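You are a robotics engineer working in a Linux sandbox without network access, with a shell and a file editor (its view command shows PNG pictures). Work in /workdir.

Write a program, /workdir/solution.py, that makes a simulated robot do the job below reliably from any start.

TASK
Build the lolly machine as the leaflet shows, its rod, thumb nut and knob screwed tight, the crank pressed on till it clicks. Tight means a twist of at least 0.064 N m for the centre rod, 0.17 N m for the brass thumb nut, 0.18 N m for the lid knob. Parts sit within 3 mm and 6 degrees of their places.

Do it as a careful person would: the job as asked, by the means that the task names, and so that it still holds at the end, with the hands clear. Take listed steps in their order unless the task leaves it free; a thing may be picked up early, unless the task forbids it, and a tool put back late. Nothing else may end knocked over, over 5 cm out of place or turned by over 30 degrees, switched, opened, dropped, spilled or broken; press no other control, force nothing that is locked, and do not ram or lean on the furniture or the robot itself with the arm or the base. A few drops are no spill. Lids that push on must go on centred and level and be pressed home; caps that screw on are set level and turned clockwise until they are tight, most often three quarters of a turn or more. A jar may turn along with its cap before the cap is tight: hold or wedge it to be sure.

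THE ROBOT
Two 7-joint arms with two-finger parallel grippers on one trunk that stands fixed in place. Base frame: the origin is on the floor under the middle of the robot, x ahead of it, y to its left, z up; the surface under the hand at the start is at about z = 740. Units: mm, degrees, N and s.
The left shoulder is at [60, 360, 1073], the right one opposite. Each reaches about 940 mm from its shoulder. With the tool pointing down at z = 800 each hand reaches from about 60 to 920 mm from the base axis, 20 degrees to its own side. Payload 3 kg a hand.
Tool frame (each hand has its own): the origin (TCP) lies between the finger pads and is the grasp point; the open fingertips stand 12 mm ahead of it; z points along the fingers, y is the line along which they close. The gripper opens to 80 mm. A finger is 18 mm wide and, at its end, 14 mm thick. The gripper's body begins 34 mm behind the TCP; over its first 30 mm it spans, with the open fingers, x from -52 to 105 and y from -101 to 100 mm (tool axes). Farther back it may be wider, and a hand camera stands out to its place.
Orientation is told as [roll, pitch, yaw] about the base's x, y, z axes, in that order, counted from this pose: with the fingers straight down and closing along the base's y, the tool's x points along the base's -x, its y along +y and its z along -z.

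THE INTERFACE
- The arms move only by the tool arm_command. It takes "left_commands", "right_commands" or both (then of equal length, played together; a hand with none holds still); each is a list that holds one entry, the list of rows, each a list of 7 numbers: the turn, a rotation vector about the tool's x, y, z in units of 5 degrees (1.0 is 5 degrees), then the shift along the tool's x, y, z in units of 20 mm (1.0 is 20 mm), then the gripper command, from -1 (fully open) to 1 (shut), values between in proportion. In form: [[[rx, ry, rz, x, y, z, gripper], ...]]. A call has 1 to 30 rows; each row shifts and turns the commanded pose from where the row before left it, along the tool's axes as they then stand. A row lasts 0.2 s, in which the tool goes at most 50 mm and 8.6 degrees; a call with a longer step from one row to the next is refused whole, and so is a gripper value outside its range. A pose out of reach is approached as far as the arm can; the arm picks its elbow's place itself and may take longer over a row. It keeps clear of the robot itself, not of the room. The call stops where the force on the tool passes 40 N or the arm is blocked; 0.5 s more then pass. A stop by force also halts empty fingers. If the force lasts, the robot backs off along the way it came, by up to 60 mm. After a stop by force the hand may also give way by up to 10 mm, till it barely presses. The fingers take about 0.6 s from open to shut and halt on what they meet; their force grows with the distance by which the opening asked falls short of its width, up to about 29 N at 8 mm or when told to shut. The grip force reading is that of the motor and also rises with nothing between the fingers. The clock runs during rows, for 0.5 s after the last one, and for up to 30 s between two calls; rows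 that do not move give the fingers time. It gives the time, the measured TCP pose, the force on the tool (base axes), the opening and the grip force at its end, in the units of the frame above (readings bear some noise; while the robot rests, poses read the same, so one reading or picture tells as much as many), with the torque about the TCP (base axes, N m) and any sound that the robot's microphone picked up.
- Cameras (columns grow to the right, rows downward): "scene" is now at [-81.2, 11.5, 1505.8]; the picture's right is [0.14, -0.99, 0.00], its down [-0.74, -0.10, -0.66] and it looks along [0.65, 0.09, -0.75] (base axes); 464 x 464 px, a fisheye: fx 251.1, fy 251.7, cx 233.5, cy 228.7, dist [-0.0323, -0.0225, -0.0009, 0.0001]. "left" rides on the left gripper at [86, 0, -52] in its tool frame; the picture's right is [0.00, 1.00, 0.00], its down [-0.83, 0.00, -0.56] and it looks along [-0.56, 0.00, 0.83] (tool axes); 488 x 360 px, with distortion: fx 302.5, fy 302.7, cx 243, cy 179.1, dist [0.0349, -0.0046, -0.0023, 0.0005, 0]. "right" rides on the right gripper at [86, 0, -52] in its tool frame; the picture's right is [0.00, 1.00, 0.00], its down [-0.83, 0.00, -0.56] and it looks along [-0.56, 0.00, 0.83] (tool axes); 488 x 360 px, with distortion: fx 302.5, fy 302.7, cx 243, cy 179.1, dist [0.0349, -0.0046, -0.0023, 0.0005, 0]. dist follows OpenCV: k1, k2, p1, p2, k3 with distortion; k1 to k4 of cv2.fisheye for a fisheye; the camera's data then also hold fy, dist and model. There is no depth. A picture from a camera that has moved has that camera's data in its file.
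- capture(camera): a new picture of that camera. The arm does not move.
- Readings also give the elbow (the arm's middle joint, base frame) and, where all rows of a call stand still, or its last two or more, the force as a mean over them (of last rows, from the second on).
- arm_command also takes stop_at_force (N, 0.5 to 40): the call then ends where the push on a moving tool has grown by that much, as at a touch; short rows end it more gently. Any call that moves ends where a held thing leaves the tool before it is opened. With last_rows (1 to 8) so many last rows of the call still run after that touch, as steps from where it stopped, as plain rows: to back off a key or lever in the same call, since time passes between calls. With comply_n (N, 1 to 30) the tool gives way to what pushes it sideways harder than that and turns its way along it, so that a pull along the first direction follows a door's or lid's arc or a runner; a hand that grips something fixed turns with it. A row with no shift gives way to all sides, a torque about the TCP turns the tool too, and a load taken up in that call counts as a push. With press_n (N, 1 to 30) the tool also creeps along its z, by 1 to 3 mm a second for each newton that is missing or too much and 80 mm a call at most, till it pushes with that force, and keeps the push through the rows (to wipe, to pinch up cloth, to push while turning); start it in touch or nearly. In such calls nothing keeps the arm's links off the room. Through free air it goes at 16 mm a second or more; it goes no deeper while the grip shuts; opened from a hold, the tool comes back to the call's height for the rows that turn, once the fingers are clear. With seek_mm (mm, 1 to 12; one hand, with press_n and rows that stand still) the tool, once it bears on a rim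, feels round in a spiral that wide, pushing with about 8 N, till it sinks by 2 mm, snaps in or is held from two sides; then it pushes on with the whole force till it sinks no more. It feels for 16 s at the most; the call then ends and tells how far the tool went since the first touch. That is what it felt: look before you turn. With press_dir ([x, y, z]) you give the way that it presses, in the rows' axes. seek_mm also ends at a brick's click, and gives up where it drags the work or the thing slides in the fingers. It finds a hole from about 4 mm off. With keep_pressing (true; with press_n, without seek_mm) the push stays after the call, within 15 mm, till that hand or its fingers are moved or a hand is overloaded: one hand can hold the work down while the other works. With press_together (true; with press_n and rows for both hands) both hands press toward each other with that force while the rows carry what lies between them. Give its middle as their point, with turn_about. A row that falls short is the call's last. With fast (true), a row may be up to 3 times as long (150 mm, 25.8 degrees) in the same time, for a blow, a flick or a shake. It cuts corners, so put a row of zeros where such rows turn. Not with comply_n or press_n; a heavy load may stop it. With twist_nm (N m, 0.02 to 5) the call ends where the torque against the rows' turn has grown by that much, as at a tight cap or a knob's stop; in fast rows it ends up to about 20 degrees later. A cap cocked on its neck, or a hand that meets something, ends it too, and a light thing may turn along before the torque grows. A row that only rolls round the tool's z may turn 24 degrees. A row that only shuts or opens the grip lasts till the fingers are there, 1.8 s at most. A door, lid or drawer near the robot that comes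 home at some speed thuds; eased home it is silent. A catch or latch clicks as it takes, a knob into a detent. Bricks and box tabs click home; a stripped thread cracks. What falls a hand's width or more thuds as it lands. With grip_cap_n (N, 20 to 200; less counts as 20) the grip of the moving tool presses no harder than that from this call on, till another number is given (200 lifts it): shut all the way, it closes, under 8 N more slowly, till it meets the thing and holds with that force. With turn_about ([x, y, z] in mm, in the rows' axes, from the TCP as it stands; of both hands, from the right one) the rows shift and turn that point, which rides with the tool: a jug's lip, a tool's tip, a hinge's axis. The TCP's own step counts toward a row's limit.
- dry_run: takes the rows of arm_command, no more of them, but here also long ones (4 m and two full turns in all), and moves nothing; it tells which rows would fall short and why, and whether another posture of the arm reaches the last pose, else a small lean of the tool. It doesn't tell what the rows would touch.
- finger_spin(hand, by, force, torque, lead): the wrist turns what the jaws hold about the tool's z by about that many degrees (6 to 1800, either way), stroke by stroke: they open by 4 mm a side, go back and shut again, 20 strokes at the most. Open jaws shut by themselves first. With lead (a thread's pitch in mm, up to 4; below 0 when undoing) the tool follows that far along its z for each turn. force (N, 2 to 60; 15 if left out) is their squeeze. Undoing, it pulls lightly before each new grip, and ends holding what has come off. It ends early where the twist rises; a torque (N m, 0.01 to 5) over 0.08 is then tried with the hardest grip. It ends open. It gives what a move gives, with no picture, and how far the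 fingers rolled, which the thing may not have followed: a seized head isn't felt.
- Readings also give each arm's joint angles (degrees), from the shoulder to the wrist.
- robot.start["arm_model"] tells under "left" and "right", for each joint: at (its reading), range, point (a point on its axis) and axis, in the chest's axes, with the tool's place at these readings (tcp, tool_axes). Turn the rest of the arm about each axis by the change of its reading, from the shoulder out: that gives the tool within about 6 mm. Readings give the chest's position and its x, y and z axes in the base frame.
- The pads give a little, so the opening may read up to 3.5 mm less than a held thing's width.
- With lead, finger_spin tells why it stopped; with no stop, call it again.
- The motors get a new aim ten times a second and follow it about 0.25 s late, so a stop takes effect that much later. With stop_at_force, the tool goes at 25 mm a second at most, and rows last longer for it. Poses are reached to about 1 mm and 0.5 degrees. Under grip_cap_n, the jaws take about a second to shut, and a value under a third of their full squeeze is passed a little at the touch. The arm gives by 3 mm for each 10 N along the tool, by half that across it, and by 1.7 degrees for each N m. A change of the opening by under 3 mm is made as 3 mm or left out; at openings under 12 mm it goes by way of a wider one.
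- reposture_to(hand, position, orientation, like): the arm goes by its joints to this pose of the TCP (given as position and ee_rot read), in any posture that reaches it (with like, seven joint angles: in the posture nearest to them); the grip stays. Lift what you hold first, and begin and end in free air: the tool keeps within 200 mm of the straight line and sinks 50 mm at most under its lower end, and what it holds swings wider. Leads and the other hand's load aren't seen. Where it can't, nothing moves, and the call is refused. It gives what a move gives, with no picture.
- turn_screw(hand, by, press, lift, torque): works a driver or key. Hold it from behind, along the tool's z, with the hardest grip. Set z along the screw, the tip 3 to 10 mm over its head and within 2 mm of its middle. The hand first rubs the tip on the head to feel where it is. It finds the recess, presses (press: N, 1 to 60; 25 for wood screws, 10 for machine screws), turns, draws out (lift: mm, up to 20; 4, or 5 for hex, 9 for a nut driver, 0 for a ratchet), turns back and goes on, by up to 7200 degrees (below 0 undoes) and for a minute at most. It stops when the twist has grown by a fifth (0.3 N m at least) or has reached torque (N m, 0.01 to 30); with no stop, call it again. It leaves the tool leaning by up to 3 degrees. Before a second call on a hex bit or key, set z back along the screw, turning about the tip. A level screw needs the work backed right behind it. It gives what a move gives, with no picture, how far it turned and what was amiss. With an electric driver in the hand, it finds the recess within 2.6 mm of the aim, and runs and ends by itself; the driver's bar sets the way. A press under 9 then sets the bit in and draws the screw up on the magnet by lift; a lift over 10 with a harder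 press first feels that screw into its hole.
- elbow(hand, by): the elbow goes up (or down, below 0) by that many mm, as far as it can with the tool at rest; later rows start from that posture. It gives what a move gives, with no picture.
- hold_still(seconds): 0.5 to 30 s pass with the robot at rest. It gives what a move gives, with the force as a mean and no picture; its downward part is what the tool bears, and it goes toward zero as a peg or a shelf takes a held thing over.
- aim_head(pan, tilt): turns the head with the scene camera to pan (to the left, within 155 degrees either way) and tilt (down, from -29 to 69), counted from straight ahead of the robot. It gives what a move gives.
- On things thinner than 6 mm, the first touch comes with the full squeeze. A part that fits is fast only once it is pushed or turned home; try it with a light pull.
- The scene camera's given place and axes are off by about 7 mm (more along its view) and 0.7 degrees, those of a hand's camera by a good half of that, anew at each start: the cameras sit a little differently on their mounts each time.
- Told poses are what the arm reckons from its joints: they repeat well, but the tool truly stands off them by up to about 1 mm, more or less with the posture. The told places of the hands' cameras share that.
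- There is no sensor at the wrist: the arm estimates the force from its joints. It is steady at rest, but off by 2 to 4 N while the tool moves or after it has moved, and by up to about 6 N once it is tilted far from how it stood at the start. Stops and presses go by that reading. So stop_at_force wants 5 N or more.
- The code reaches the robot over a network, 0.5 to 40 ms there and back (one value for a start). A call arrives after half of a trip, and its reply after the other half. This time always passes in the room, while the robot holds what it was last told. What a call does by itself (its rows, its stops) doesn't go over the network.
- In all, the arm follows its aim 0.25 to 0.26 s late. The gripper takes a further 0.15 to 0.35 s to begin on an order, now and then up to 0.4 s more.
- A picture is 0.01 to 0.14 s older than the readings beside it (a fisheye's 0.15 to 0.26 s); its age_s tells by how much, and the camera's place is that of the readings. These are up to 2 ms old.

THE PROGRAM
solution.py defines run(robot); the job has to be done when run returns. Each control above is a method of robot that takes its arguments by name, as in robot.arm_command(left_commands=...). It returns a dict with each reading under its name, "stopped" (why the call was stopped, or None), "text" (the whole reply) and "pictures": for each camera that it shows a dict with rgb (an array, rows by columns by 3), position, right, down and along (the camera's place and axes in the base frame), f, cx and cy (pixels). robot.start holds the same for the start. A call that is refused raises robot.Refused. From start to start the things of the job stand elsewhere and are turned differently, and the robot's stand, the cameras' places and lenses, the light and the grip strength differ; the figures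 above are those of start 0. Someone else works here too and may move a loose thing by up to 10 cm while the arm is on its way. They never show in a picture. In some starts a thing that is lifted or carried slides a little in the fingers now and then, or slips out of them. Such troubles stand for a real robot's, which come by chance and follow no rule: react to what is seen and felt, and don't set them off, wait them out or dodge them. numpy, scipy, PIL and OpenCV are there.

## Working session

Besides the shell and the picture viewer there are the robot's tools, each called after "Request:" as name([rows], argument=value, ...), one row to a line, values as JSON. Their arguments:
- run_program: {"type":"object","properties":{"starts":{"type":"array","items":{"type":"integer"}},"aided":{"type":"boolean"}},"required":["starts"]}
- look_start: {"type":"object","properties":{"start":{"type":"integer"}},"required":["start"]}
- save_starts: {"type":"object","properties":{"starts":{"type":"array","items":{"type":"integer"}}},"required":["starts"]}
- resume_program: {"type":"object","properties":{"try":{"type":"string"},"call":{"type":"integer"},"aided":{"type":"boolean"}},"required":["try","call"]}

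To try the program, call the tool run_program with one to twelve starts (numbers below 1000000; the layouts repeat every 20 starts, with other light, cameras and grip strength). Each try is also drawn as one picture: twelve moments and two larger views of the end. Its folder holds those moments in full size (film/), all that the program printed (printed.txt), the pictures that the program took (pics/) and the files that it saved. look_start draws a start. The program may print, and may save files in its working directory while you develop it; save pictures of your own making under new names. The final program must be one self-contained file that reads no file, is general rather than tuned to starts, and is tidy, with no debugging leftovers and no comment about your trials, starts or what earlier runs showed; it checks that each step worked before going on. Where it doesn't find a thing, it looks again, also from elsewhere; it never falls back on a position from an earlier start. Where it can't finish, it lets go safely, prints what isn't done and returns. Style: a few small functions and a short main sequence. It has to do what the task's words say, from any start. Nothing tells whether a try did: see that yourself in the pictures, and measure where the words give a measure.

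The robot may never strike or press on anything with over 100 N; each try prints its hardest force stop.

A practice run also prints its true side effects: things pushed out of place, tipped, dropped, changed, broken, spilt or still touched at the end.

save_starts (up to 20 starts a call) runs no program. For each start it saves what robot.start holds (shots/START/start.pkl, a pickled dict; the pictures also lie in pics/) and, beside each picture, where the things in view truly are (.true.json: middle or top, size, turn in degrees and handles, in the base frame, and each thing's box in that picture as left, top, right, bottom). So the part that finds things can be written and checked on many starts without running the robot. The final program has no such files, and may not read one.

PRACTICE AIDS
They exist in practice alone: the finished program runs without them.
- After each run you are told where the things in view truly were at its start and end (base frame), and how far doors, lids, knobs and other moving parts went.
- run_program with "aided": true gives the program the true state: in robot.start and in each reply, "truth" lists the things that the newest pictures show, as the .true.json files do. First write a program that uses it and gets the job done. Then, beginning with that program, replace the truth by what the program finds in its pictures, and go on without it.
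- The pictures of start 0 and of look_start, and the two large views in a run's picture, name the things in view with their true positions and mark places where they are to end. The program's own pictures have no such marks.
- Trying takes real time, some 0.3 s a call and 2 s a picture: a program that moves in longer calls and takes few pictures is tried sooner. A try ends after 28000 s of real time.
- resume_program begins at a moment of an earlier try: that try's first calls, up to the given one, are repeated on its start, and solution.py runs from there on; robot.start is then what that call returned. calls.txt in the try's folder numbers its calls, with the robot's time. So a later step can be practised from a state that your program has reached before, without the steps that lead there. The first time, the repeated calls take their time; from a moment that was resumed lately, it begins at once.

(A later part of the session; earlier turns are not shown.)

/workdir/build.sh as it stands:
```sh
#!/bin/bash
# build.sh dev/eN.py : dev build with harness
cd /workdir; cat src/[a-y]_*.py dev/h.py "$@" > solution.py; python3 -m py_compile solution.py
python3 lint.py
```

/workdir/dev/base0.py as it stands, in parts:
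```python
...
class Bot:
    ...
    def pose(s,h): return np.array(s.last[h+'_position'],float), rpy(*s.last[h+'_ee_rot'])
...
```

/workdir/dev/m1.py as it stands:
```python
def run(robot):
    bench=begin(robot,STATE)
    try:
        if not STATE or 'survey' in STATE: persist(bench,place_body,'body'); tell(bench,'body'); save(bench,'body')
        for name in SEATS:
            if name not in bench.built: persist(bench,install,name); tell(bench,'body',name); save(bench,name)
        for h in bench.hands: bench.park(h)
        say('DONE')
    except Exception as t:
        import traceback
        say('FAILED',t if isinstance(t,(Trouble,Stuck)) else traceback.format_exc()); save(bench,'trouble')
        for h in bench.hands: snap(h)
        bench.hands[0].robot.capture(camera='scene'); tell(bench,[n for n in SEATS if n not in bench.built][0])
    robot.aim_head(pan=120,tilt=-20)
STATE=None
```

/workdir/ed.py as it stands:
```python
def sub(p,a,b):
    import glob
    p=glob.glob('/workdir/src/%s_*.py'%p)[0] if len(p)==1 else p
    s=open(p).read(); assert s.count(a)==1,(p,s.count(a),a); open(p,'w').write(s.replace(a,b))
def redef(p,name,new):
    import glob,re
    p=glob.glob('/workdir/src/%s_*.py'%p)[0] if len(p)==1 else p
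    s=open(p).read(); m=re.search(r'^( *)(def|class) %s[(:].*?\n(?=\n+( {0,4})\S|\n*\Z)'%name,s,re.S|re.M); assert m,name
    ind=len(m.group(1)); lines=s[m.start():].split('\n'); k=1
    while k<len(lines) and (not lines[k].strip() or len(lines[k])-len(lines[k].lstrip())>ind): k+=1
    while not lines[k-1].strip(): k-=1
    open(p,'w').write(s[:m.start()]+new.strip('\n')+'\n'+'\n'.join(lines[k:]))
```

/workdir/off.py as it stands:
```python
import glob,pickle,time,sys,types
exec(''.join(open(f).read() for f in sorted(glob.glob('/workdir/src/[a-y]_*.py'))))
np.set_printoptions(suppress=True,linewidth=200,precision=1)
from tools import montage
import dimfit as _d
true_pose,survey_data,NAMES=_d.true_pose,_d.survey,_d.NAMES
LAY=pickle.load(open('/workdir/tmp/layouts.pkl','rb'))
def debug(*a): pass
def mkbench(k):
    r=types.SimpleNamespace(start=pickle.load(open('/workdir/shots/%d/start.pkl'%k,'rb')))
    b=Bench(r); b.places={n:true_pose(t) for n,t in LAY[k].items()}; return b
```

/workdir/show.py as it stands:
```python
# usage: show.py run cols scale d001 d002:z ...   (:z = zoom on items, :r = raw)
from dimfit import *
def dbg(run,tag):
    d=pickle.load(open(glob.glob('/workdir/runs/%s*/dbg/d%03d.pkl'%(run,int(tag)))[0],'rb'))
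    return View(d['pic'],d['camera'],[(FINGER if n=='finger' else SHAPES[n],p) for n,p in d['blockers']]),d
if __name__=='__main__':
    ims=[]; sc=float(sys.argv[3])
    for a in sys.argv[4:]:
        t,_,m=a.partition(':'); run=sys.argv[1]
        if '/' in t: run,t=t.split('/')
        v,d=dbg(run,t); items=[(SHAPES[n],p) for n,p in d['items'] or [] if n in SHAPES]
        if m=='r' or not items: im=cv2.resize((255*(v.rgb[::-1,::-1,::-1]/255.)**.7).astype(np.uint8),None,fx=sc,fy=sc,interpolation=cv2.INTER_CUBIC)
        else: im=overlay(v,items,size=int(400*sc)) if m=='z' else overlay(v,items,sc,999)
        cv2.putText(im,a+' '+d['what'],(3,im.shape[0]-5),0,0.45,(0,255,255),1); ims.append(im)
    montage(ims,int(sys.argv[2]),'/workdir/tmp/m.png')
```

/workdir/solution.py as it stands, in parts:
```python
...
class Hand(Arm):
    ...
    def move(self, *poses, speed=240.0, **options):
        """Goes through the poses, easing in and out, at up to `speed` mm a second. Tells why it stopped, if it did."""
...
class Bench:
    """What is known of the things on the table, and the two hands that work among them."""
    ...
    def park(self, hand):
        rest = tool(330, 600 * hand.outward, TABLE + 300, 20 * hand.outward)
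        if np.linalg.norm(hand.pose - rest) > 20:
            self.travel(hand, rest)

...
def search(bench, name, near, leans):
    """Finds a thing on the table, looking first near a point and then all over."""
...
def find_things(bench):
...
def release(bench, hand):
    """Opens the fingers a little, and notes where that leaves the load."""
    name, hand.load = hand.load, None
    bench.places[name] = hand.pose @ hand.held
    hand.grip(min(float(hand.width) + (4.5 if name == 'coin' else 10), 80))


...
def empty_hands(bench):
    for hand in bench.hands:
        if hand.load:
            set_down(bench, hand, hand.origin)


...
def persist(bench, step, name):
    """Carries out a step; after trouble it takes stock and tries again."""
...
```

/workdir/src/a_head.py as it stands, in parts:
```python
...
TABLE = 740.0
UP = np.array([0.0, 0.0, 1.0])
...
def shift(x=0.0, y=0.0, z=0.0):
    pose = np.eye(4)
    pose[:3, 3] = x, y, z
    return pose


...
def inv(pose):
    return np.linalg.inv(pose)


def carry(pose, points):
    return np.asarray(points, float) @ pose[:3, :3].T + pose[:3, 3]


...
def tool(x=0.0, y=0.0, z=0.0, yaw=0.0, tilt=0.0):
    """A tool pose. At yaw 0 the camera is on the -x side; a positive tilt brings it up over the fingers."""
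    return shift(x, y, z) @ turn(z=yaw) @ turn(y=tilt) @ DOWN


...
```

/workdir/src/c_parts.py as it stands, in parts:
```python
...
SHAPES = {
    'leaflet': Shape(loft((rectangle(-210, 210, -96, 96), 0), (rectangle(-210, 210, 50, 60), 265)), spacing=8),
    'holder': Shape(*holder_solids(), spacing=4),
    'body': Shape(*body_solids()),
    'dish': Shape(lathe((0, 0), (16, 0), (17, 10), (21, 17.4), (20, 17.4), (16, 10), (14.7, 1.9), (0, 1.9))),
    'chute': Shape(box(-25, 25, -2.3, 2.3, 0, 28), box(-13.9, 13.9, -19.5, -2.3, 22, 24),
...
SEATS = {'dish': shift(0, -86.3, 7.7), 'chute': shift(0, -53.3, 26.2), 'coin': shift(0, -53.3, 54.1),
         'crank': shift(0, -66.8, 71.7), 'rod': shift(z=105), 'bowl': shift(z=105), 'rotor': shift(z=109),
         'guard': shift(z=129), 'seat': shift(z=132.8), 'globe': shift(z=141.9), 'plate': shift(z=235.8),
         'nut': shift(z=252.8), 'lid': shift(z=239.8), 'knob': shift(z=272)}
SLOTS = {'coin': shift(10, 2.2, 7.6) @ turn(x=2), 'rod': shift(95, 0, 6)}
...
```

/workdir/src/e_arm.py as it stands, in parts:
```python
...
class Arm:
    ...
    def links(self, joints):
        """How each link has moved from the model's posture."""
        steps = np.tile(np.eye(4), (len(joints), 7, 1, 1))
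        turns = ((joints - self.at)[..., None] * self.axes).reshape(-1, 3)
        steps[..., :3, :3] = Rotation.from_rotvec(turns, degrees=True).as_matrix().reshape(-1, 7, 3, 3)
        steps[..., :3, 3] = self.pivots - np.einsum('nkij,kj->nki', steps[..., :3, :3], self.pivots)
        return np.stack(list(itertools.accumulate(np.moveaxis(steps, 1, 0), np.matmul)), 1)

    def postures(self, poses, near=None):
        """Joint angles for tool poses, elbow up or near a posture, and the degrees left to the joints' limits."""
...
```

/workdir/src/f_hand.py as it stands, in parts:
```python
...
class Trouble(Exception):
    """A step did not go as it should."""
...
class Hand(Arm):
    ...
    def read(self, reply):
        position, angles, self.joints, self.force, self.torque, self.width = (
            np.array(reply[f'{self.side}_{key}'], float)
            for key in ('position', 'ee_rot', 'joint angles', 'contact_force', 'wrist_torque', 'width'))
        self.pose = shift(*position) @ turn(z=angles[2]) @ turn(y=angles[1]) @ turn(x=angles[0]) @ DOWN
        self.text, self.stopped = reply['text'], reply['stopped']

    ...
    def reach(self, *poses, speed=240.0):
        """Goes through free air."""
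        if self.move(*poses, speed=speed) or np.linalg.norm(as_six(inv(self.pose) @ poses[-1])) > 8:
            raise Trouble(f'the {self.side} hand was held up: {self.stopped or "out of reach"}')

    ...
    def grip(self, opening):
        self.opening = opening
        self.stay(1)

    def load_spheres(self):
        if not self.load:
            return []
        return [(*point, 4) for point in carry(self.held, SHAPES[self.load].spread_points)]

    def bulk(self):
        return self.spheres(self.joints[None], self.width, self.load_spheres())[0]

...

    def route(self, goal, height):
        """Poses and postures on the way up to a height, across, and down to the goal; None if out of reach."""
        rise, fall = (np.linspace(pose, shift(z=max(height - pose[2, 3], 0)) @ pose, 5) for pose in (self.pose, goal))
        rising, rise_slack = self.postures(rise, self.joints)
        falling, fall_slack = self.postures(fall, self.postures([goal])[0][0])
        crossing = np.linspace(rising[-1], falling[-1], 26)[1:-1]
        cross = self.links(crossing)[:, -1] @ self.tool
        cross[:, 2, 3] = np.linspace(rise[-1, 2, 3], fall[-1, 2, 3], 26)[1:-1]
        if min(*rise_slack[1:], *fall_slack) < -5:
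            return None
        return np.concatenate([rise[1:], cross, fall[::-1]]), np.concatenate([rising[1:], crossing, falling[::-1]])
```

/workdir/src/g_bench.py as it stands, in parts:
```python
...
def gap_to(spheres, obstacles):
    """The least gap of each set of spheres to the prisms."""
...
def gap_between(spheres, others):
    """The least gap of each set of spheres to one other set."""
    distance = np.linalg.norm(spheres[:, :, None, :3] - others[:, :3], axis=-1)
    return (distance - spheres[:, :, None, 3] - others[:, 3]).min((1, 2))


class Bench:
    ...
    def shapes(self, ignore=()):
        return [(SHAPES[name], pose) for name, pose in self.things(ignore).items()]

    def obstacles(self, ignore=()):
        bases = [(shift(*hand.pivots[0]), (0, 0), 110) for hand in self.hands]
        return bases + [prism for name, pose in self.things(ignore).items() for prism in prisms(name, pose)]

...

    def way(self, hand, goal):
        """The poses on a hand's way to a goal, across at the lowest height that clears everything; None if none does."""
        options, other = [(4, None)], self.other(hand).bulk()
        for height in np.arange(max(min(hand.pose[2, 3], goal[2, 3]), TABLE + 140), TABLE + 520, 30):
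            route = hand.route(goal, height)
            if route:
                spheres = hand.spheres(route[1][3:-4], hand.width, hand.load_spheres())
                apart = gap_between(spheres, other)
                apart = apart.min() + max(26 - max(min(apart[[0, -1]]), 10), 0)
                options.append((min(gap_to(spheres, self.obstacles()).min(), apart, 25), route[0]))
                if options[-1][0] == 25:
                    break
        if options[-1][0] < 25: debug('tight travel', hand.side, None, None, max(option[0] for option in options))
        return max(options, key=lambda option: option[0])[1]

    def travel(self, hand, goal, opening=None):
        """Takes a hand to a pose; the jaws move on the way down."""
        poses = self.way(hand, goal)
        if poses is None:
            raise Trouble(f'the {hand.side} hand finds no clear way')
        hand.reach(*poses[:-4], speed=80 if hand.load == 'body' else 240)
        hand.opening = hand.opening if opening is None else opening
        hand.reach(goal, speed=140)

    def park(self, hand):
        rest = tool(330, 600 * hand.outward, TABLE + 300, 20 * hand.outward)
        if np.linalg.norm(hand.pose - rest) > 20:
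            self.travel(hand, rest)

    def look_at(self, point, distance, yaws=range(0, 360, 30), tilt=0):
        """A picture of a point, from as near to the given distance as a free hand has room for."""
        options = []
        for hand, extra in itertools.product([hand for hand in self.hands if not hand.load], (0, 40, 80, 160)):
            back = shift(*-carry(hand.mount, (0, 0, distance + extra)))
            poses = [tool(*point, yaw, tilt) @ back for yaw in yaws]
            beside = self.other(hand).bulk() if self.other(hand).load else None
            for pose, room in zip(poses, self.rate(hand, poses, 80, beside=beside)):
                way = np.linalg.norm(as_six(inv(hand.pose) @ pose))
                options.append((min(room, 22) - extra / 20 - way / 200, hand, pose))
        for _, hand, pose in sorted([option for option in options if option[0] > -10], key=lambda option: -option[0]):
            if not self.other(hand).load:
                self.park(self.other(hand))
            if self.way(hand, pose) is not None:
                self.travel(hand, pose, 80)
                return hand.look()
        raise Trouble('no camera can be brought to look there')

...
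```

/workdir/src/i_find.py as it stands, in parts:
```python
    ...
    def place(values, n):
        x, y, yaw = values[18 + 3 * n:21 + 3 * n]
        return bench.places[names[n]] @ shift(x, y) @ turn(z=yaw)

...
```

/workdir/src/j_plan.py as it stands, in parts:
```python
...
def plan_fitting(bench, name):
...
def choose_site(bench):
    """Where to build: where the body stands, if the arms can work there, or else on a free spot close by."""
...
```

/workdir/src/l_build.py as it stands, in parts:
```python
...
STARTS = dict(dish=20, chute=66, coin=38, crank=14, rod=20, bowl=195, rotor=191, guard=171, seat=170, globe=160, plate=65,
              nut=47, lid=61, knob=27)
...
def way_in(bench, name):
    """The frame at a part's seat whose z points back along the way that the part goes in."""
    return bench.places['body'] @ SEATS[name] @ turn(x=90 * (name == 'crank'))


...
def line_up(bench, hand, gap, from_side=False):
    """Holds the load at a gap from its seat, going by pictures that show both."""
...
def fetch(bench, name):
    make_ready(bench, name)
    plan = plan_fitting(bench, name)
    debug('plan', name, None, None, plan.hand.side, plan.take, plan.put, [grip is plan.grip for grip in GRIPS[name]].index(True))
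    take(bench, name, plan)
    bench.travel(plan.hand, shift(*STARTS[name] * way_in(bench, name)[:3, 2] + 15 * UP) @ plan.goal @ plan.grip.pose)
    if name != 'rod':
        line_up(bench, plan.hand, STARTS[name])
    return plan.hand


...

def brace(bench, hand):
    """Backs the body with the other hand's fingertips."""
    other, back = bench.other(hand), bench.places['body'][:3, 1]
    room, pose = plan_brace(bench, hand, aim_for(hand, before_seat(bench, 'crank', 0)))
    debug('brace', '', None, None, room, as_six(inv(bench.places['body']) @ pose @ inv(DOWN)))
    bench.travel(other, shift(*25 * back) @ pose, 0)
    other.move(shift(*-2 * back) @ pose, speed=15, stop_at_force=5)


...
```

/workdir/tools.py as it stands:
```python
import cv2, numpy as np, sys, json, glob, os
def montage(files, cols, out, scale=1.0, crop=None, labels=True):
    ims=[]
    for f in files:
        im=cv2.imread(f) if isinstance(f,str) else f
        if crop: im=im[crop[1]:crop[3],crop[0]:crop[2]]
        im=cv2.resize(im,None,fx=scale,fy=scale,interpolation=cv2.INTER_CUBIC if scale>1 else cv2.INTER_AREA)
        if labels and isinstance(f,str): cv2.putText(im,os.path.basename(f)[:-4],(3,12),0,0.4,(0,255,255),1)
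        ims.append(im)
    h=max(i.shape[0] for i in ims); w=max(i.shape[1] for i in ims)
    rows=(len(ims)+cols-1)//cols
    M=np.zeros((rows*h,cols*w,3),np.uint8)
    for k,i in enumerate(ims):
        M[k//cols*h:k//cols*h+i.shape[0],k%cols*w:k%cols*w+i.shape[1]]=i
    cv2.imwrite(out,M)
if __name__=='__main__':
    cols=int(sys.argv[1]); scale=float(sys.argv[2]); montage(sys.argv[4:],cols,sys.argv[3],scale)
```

View /workdir/tmp/m.png

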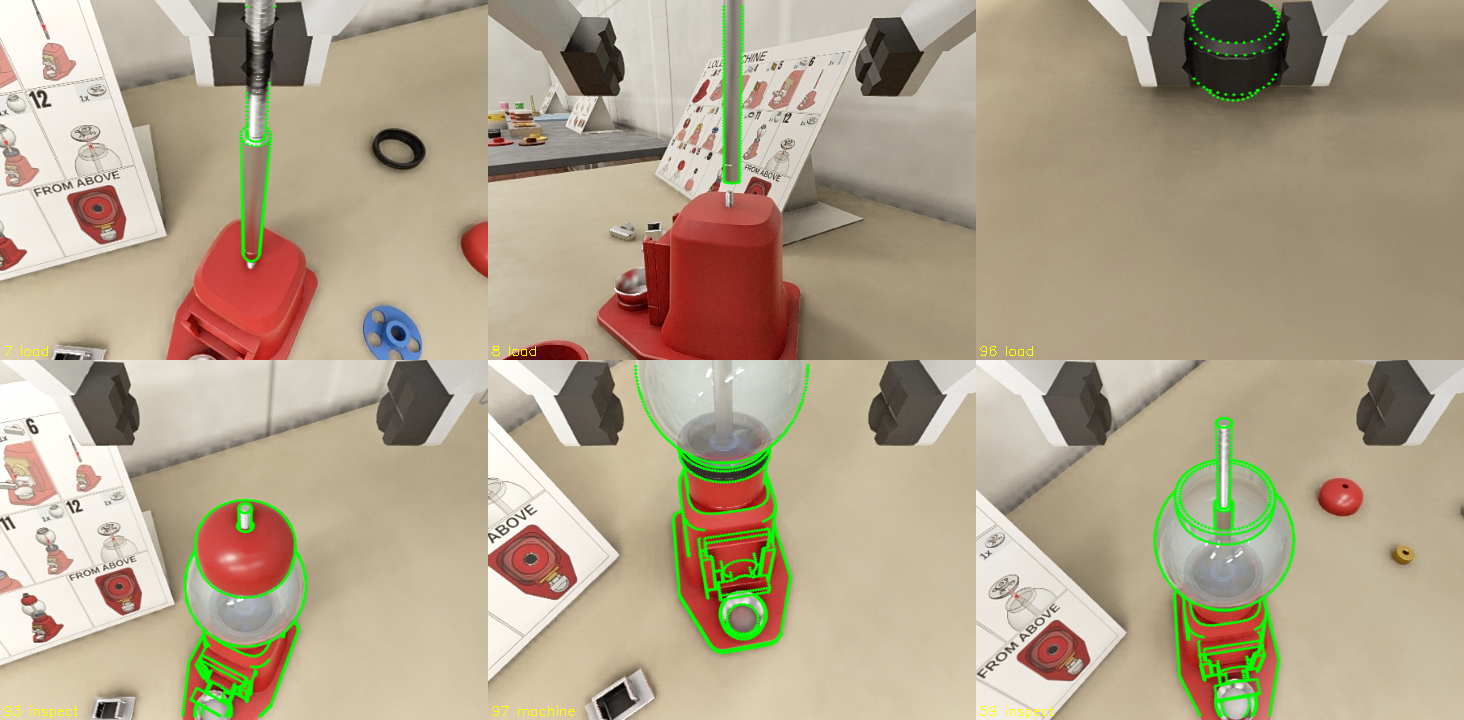

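```bash
cd /workdir && python3 show.py 037_start110 3 1 101 102 105 111 120 121
```

```text
(no output)
```

View /workdir/tmp/m.png

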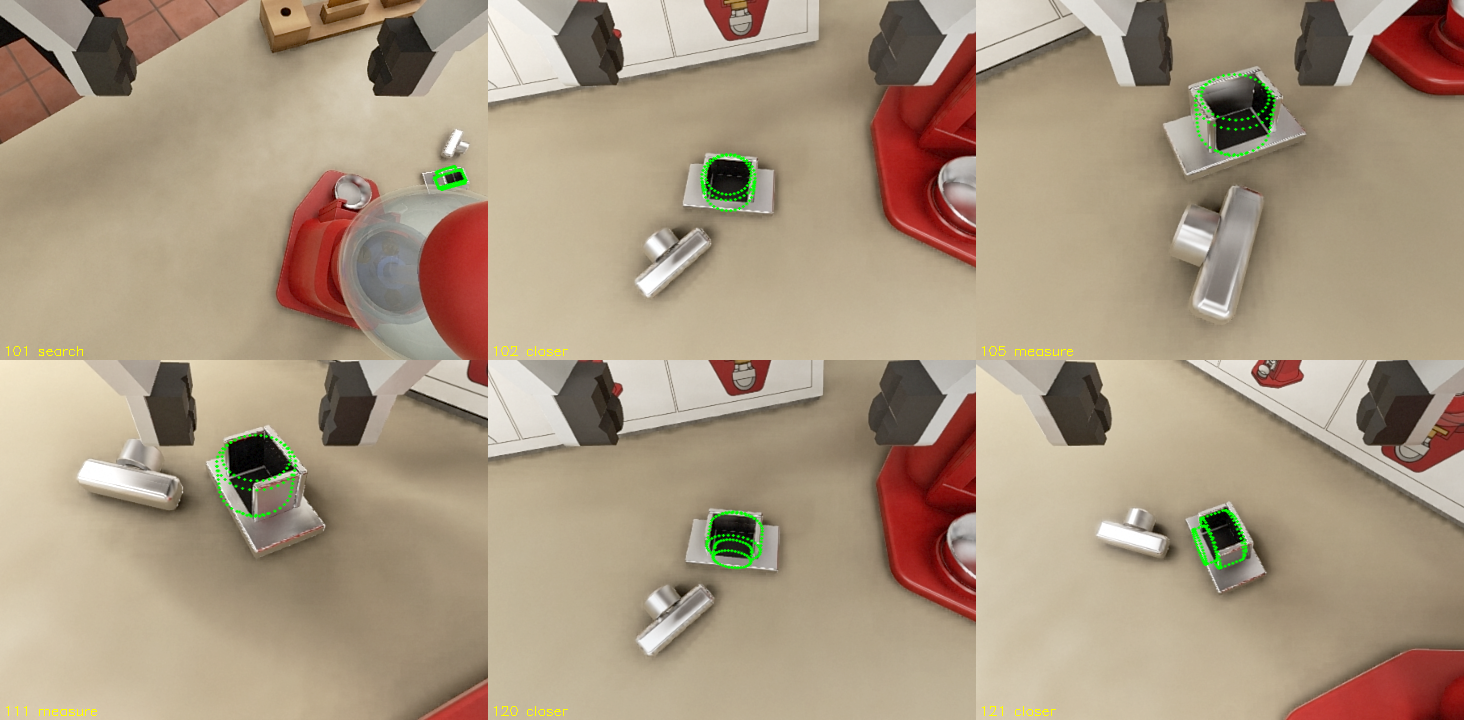

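```bash
cd /workdir && for f in runs/03[3-7]*/log.txt; do grep -H -A1 -E "slipped out" $f | sed 's/runs.//; s/.log.txt//' | cut -c1-170; done; echo; grep -H -A1 "not where it was" runs/03[3-7]*/log.txt | sed 's/runs.//; s/.log.txt//' | cut -c1-150 | grep -v '^--' | head -30; for f in runs/03[3-7]*/log.txt; do echo $f $(grep -c gripped $f) $(grep -c "slipped out" $f) $(grep -c SLID $f); done
```

```text
033_start101:[565 862s] TROUBLE the plate slipped out of the fingers
033_start101-[566 863s] SAVED trouble
034_start107:[179 213s] TROUBLE the coin slipped out of the fingers  [398.46 230.21 814.67]
034_start107-[183 219s] machine  d025 [ 0.34  0.19 -0.27] 0.63 779 [0.7  0.51 0.52]
036_start110:[255 355s] TROUBLE the chute slipped out of the fingers  [598.93 343.96 912.82]
036_start110-[256 355s] NOW chute [606.0, 398.0, 758.0] 51.0 90 @ 256
037_start110:[979 1542s] TROUBLE the knob slipped out of the fingers  [ 604.79  -61.69 1074.99]
037_start110-[980 1542s] NOW knob [994.0, 335.0, 754.0] 39.0 80 @ 980

034_start100:[63 115s] TROUBLE the body is not where it was  
034_start100-[67 119s] search body d005 1.45
034_start101:[65 118s] TROUBLE the body is not where it was  
034_start101-[69 122s] search body d005 1.37
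034_start105:[54 78s] TROUBLE the body is not where it was  
034_start105-[58 82s] search body d003 1.28
034_start105:[470 554s] TROUBLE the crank is not where it was  
034_start105-[471 559s]    > arm_command stops so far: 1, the hardest at 40 N
037_start110:[789 1169s] TROUBLE the plate is not where it was  [0. 0. 0.]
037_start110-[790 1169s] NOW plate [495.0, -110.0, 749.0] 97.0 0 @ 790
037_start110:[1050 1637s] TROUBLE the knob is not where it was  [0. 0. 0.]
037_start110-[1051 1637s] NOW knob [1026.0, 346.0, 753.0] -161.0 86 @ 983
037_start110:[1074 1667s] TROUBLE the knob is not where it was  [0. 0. 0.]
037_start110-[1075 1667s] NOW knob [1026.0, 346.0, 753.0] -161.0 86 @ 983
runs/033_start100/log.txt 1 0 0
runs/033_start101/log.txt 12 1 0
runs/033_start103/log.txt 0 0 0
runs/034_start100/log.txt 2 0 0
runs/034_start101/log.txt 3 0 0
runs/034_start103/log.txt 2 0 0
runs/034_start104/log.txt 6 0 0
runs/034_start105/log.txt 8 0 0
runs/034_start106/log.txt 14 0 0
runs/034_start107/log.txt 4 1 0
runs/034_start108/log.txt 5 0 0
runs/035_start109/log.txt 2 0 0
runs/035_start110/log.txt 2 0 1
runs/036_start110/log.txt 9 1 2
runs/037_start110/log.txt 11 1 1
```

```bash
cd /workdir && cat > tmp/e2.py <<'EOF'
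from ed import *
redef('f','route','''
    def route(self, goal, height):
        """Poses and postures on the way across at a height, from over the hand to over the goal; None if out of reach."""
        rise, fall = (np.linspace(pose, shift(z=max(height - pose[2, 3], 0)) @ pose, 5) for pose in (self.pose, goal))
        rising, rise_slack = self.postures(rise, self.joints)
        falling, fall_slack = self.postures(fall, self.postures([goal])[0][0])
        joints = np.linspace(rising[-1], falling[-1], 26)
        poses = self.links(joints)[:, -1] @ self.tool
        poses[:, 2, 3] = np.linspace(rise[-1, 2, 3], fall[-1, 2, 3], 26)
        poses[[0, -1]] = rise[-1], fall[-1]
        return (poses, joints) if min(*rise_slack[1:], *fall_slack) > -5 else None
''')
redef('g','way','''
    def way(self, hand, goal):
        """A hand's route to a goal at the lowest height that clears everything; None if none does."""
        options, other = [(4, None)], self.other(hand).bulk()
        for height in np.arange(max(min(hand.pose[2, 3], goal[2, 3]), TABLE + 140), TABLE + 520, 30):
            route = hand.route(goal, height)
            if route:
                spheres = hand.spheres(route[1], hand.width, hand.load_spheres())
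                apart = gap_between(spheres, other)
                apart = apart.min() + max(26 - max(min(apart[[0, -1]]), 10), 0)
                options.append((min(gap_to(spheres, self.obstacles()).min(), apart, 25), route))
                if options[-1][0] == 25:
                    break
        if options[-1][0] < 25: debug('tight travel', hand.side, None, None, max(option[0] for option in options))
        return max(options, key=lambda option: option[0])[1]

    def lowered(self, hand, poses, joints, goal):
        """A route that rises only where something is in the way: a load is carried low, where a fall does little harm."""
        spheres = hand.spheres(joints, hand.width, hand.load_spheres())
        obstacles = [*self.obstacles(), (shift(z=TABLE + 5), (2000, 2000), 0)]
        heights = poses[:, 2, 3] - sum(5 * (gap_to(spheres - (0, 0, drop, 0), obstacles) > 25) for drop in range(5, 500, 5))
        heights[[0, -1]] = np.maximum(heights[[0, -1]], (hand.pose[2, 3], goal[2, 3]))
        apart = abs(np.arange(len(poses)) - np.arange(len(poses))[:, None])
        heights = (heights - 60 * np.maximum(apart - 1, 0)).max(1)
        return [shift(z=height - pose[2, 3]) @ pose for height, pose in zip(heights, poses)]
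''')
redef('g','travel','''
    def travel(self, hand, goal, opening=None):
        """Takes a hand to a pose; the jaws move on the way down."""
        route = self.way(hand, goal)
        if route is None:
            raise Trouble(f'the {hand.side} hand finds no clear way')
        if hand.load:
            hand.reach(*self.lowered(hand, *route, goal), speed=80 if hand.load == 'body' else 180)
        else:
            hand.reach(*route[0])
        hand.opening = hand.opening if opening is None else opening
        hand.reach(goal, speed=140)
''')
sub('g',"if self.way(hand, pose) is not None:","if self.way(hand, pose):")
sub('l',"    if name != 'rod':\n        line_up(bench, plan.hand, STARTS[name])\n","")
sub('l',"    brace(bench, hand)\n    feed_in","    line_up(bench, hand, STARTS['crank'])\n    brace(bench, hand)\n    feed_in")
EOF
python3 - < tmp/e2.py && cat > tmp/t1.py <<'EOF'
exec(open('off.py').read())
for k in (1,6,10):
    b=mkbench(k); b.area=ConvexHull(np.concatenate([carry(pose, shape.hull)[:, :2] for shape, pose in b.shapes()])).equations
    b.places['body']=choose_site(b)
    def put(h,p): h.pose=p; h.joints=h.postures([p])[0][0]
    for name in SEATS:
        for h in b.hands: put(h,tool(330, 600 * h.outward, TABLE + 300, 20 * h.outward)); h.load=None
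        plan=plan_fitting(b,name); h=plan.hand
        put(h,shift(z=45 if name in SLOTS else 20)@plan.place@plan.grip.pose); h.load=name; h.held=inv(plan.grip.pose); h.width=plan.grip.width; del b.places[name]
        goal=shift(*STARTS[name] * way_in(b, name)[:3, 2] + 15 * UP) @ plan.goal @ plan.grip.pose
        t=time.time(); r=b.way(h,goal); low=b.lowered(h,*r,goal)
        print(k,name,round(time.time()-t,2),np.array([carry(p@h.held,SHAPES[name].hull)[:,2].min()-TABLE for p in low]).astype(int)[::2], int(h.postures(low,r[1])[1].min()))
        b.built.append(name)
EOF
OMP_NUM_THREADS=1 python3 - < tmp/t1.py
```

```text
1 dish 0.16 [ 76  85 120 130 140 145 150 150 150 150 150 150 145] 33
1 chute 0.21 [108 107 101 100  94  89 129 154 205 220 221 207 147] 25
1 coin 0.21 [113 148 213 218 218 218 218 218 218 203 148 148 148] 27
1 crank 0.19 [ 49  54  54  54 129 148 183 198 203 203 188 143 142] 16
1 rod 0.29 [ 66 120 135 145 145 145 145 145 145 145 145 145 150] 53
1 bowl 0.26 [133 133 137 137 137 137 142 142 142 147 252 317 318] 56
1 rotor 0.24 [149 154 154 154 154 159 183 303 319 319 319 319 319] 60
1 guard 0.25 [180 186 197 195 193 197 197 202 202 209 331 339 338] 57
1 seat 0.24 [155 163 167 170 167 170 167 165 159 159 270 314 321] 61
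1 globe 0.33 [180 183 182 181 181 180 175 175 190 266 316 322 324] 59
1 plate 0.24 [135 155 165 169 169 179 179 214 249 269 304 320 320] 42
1 nut 0.22 [170 175 175 175 180 180 180 185 190 210 270 315 320] 50
1 lid 0.25 [ 63  78  93 188 203 223 248 263 288 308 313 318 318] 34
1 knob 0.23 [188 187 187 187 187 187 192 232 262 297 302 317 317] 56
6 dish 0.16 [ 36  40  44  94 109 108 108 108 139 149 149 150 150] 34
6 chute 0.17 [ 38  36  35  34  54  59  54  70 125 146 146 147 147] 21
6 coin 0.17 [108 108 108  98  98  98  88  28  33  38  73 138 148] 5
6 crank 0.16 [169 169 169 159 144  74  44  53  58 103 118 128 137] 19
6 rod 0.23 [ 66  65  65  55  35  35  35  40 125 140 145 145 150] 56
6 bowl 0.22 [148 148 153 178 203 223 263 283 288 293 318 318 318] 57
6 rotor 0.23 [159 163 164 172 176 186 190 190 246 271 318 321 326] 45
6 guard 0.22 [135 135 140 140 140 140 155 240 305 315 315 315 320] 48
6 seat 0.23 [130 135 135 135 150 220 290 310 315 320 320 320 320] 57
6 globe 0.28 [190 188 182 181 181 176 176 171 171 181 262 318 319] 63
6 plate 0.23 [162 157 152 152 167 187 252 262 267 307 312 317 322] 30
6 nut 0.21 [160 160 160 160 185 210 250 260 260 270 300 315 320] 36
6 lid 0.23 [170 174 204 259 269 274 294 309 319 319 319 319 319] 51
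6 knob 0.21 [188 187 187 187 187 187 187 222 247 262 292 312 317] 40
10 dish 0.16 [141 135  50  60  85  94  94 124 129 140 145 145 145] 32
10 chute 0.18 [ 78  82  87 106 116 136 141 146 146 146 146 147 147] 43
10 coin 0.18 [103 103  83  48  43  33  18  33  43  48  88 138 148] 9
10 crank 0.16 [ 34  74  84  84  89  88  88 103 118 123 128 133 137] 43
10 rod 0.24 [ 66  60  50  20   5   0  -4  25  95 120 125 135 150] 11
10 bowl 0.23 [133 138 143 148 148 158 278 308 318 318 318 318 318] 49
10 rotor 0.24 [159 164 166 169 177 182 181 251 267 268 330 332 331] 43
10 guard 0.22 [ 35  60 130 145 150 175 295 310 315 315 315 315 320] 37
10 seat 0.24 [ 50  54  53  59  59  64  96 153 215 319 331 336 330] 26
10 globe 0.28 [160 164 164 168 168 173 172 172 173 188 288 319 320] 32
10 plate 0.22 [162 162 167 167 172 172 177 192 232 252 272 317 322] 49
10 nut 0.21 [190 190 190 190 190 200 235 255 255 270 305 320 320] 56
10 lid 0.22 [ 35  34  34  29  69 189 209 244 264 299 314 314 319] 28
10 knob 0.2 [188 187 187 187 192 192 192 192 237 252 292 312 317] 53
```

```bash
cd /workdir && cat > tmp/e3.py <<'EOF'
from ed import *
sub('f',"        return (poses, joints) if min(*rise_slack[1:], *fall_slack) > -5 else None","        return (poses, self.postures(poses, joints)[0]) if min(*rise_slack[1:], *fall_slack) > -5 else None")
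sub('g',"[*self.obstacles(), (shift(z=TABLE + 5)","[*self.obstacles(['shoulders']), (shift(z=TABLE + 5)")
sub('g','''        bases = [(shift(*hand.pivots[0]), (0, 0), 110) for hand in self.hands]
        return bases +''','''        shoulders = [(shift(*hand.pivots[0]), (0, 0), 110) for hand in self.hands if 'shoulders' not in ignore]
        return shoulders +''')
EOF
python3 - < tmp/e3.py && OMP_NUM_THREADS=1 python3 - < tmp/t1.py
```

```text
1 dish 0.16 [ 76  80 115 130 135 145 145 150 150 145 145 145 145] 33
1 chute 0.21 [ 38  57  61  60  59  69 129 154 205 220 221 207 147] 29
1 coin 0.22 [113 148 213 223 223 223 223 223 218 208 148 148 148] 27
1 crank 0.2 [ 54  59  64  64 144 163 198 213 218 218 203 148 147] 16
1 rod 0.29 [ 66 125 140 145 145 145 150 150 150 150 150 150 150] 53
1 bowl 0.26 [ 38  38  57  62  62  62  52  52  52 142 252 317 318] 58
1 rotor 0.25 [ 34  34  34  69 139 159 183 303 314 319 319 319 319] 57
1 guard 0.25 [ 70 156 172 170 163 152 137 122 108 169 291 314 318] 56
1 seat 0.26 [ 35  38  37  45  42  40  37  95  94 129 250 304 316] 61
1 globe 0.35 [ 36  34  34  34  35  35  41 112 168 244 306 312 315] 60
1 plate 0.25 [ 35  50 130 144 169 184 184 214 249 269 309 320 320] 39
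1 nut 0.24 [ 35  35  35  35  35  35  35  75 195 210 270 315 320] 51
1 lid 0.26 [ 63  83  93 193 213 233 258 273 298 313 318 318 318] 34
1 knob 0.23 [ 38  37  37  62 157 162 192 232 262 297 302 317 322] 56
6 dish 0.15 [ 36  35  34  84  99  98  98  98 134 144 149 150 145] 34
6 chute 0.18 [ 38  36  35  39  59  64  59  75 130 146 146 147 147] 21
6 coin 0.18 [113 123 123 123 128 128 118  58  58  63  93 143 148] 5
6 crank 0.17 [169 174 174 169 154  84  59  63  63 108 123 128 137] 19
6 rod 0.25 [ 66  65  65  60  35  35  35  40 125 140 150 150 150] 56
6 bowl 0.26 [ 38  58 153 178 203 223 268 283 288 293 318 318 318] 53
6 rotor 0.25 [ 39  38  34  37  41  86 115 120 211 236 293 306 316] 51
6 guard 0.25 [ 40  45 135 145 150 150 165 245 315 320 320 320 320] 51
6 seat 0.25 [ 35  45 120 135 155 220 295 310 320 320 320 320 320] 59
6 globe 0.31 [ 36  35  35  35  35  51  57  62  74 165 251 313 315] 62
6 plate 0.25 [ 37  67  67  67 177 197 262 272 272 312 317 322 322] 30
6 nut 0.24 [ 35  35  35  70 190 215 255 265 265 275 305 320 320] 37
6 lid 0.26 [ 45 164 204 259 269 274 294 309 319 319 319 319 319] 51
6 knob 0.24 [ 38  37  37  37  37  37 127 222 247 262 292 312 317] 40
10 dish 0.16 [141 135  50  60  80  89  94 119 129 140 140 145 145] 32
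10 chute 0.18 [ 78  82  87 106 116 131 141 141 146 146 146 147 147] 43
10 coin 0.18 [103 103  88  53  38  38  38  48  63  63  98 143 148] 9
10 crank 0.16 [ 34  74  79  84  89  88  88 103 118 118 128 128 137] 43
10 rod 0.26 [ 66  65  65  45  35  35  35  65 130 145 150 150 150] 11
10 bowl 0.25 [ 38 138 148 148 148 158 278 308 318 318 318 318 318] 50
10 rotor 0.24 [ 39  39  36  39  38  47  81 202 227 228 305 317 321] 47
10 guard 0.25 [ 35  35  75 145 155 180 300 315 315 320 320 320 320] 37
10 seat 0.26 [ 45  44  39  34  34  39  61 118 159 284 306 321 320] 26
10 globe 0.31 [ 36  36  41  56  57  57  58  43 125 181 283 314 316] 33
10 plate 0.26 [ 37  37  37  37  42  42 122 197 237 257 272 322 322] 49
10 nut 0.24 [ 35  35  35  35 125 200 235 255 255 270 305 320 320] 56
10 lid 0.26 [ 35  34  34  34  79 199 214 254 269 304 319 319 319] 28
10 knob 0.25 [ 38  37  37  37  37  37  62 182 237 252 292 312 317] 51
```

```bash
cd /workdir && cat > src/z_main.py <<'EOF'
def clear_away(bench):
    """Puts down whatever is held and takes both hands out of the way."""
    with contextlib.suppress(Trouble):
        empty_hands(bench)
    for hand in bench.hands:
        with contextlib.suppress(Trouble):
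            if hand.load:
                hand.move(shift(z=TABLE - hand.pose[2, 3]) @ hand.pose, speed=25, stop_at_force=6)
                release(bench, hand)
            bench.park(hand)


def run(robot):
    bench = Bench(robot)
    try:
        find_things(bench)
        persist(bench, place_body, 'body')
        for name in SEATS:
            persist(bench, install, name)
        print('The lolly machine is built.')
    except (Trouble, Stuck) as reason:
        print(f'Stopped: {reason}. Not fitted:', ', '.join(name for name in SEATS if name not in bench.built))
    clear_away(bench)
EOF
cat > final.py <<'EOF'
import glob,re,ast
s=''.join(open(f).read() for f in sorted(glob.glob('/workdir/src/[a-z]_*.py')))
s=''.join(l for l in s.splitlines(True) if not re.search(r'\bdebug\(',l))
ast.parse(s); open('/workdir/solution.py','w').write(s); print(len(s.splitlines()),'lines, longest',max(map(len,s.splitlines())))
EOF
cat lint.py | head -30; ./build.sh dev/m1.py
```

```text
import ast,builtins,symtable,sys
src=open('/workdir/solution.py').read(); top=symtable.symtable(src,'s','exec')
known={s.get_name() for s in top.get_symbols() if s.is_assigned() or s.is_imported() or s.is_namespace()}|set(dir(builtins))
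used=set()
def walk(t):
    for s in t.get_symbols():
        if s.is_referenced() and (s.is_global() or t is top):
            used.add(s.get_name())
            if s.get_name() not in known: print('UNDEFINED',s.get_name(),'in',t.get_name())
    for c in t.get_children(): walk(c)
walk(top)
tree=ast.parse(src); defs={}
for n in tree.body:
    if isinstance(n,ast.FunctionDef):
        if n.name in defs: print('DUPLICATE',n.name)
        defs[n.name]=n
for n in ast.walk(tree):
    if isinstance(n,ast.Call) and isinstance(n.func,ast.Name) and n.func.id in defs and not any(isinstance(a,ast.Starred) for a in n.args):
        a=defs[n.func.id].args; k=len(n.args)+len(n.keywords)
        if k<len(a.args)-len(a.defaults) or (len(n.args)>len(a.args) and not a.vararg): print('ARGS',n.func.id,'line',n.lineno)
if len(sys.argv)>1: print('unused',known-used-set(dir(builtins)))
```

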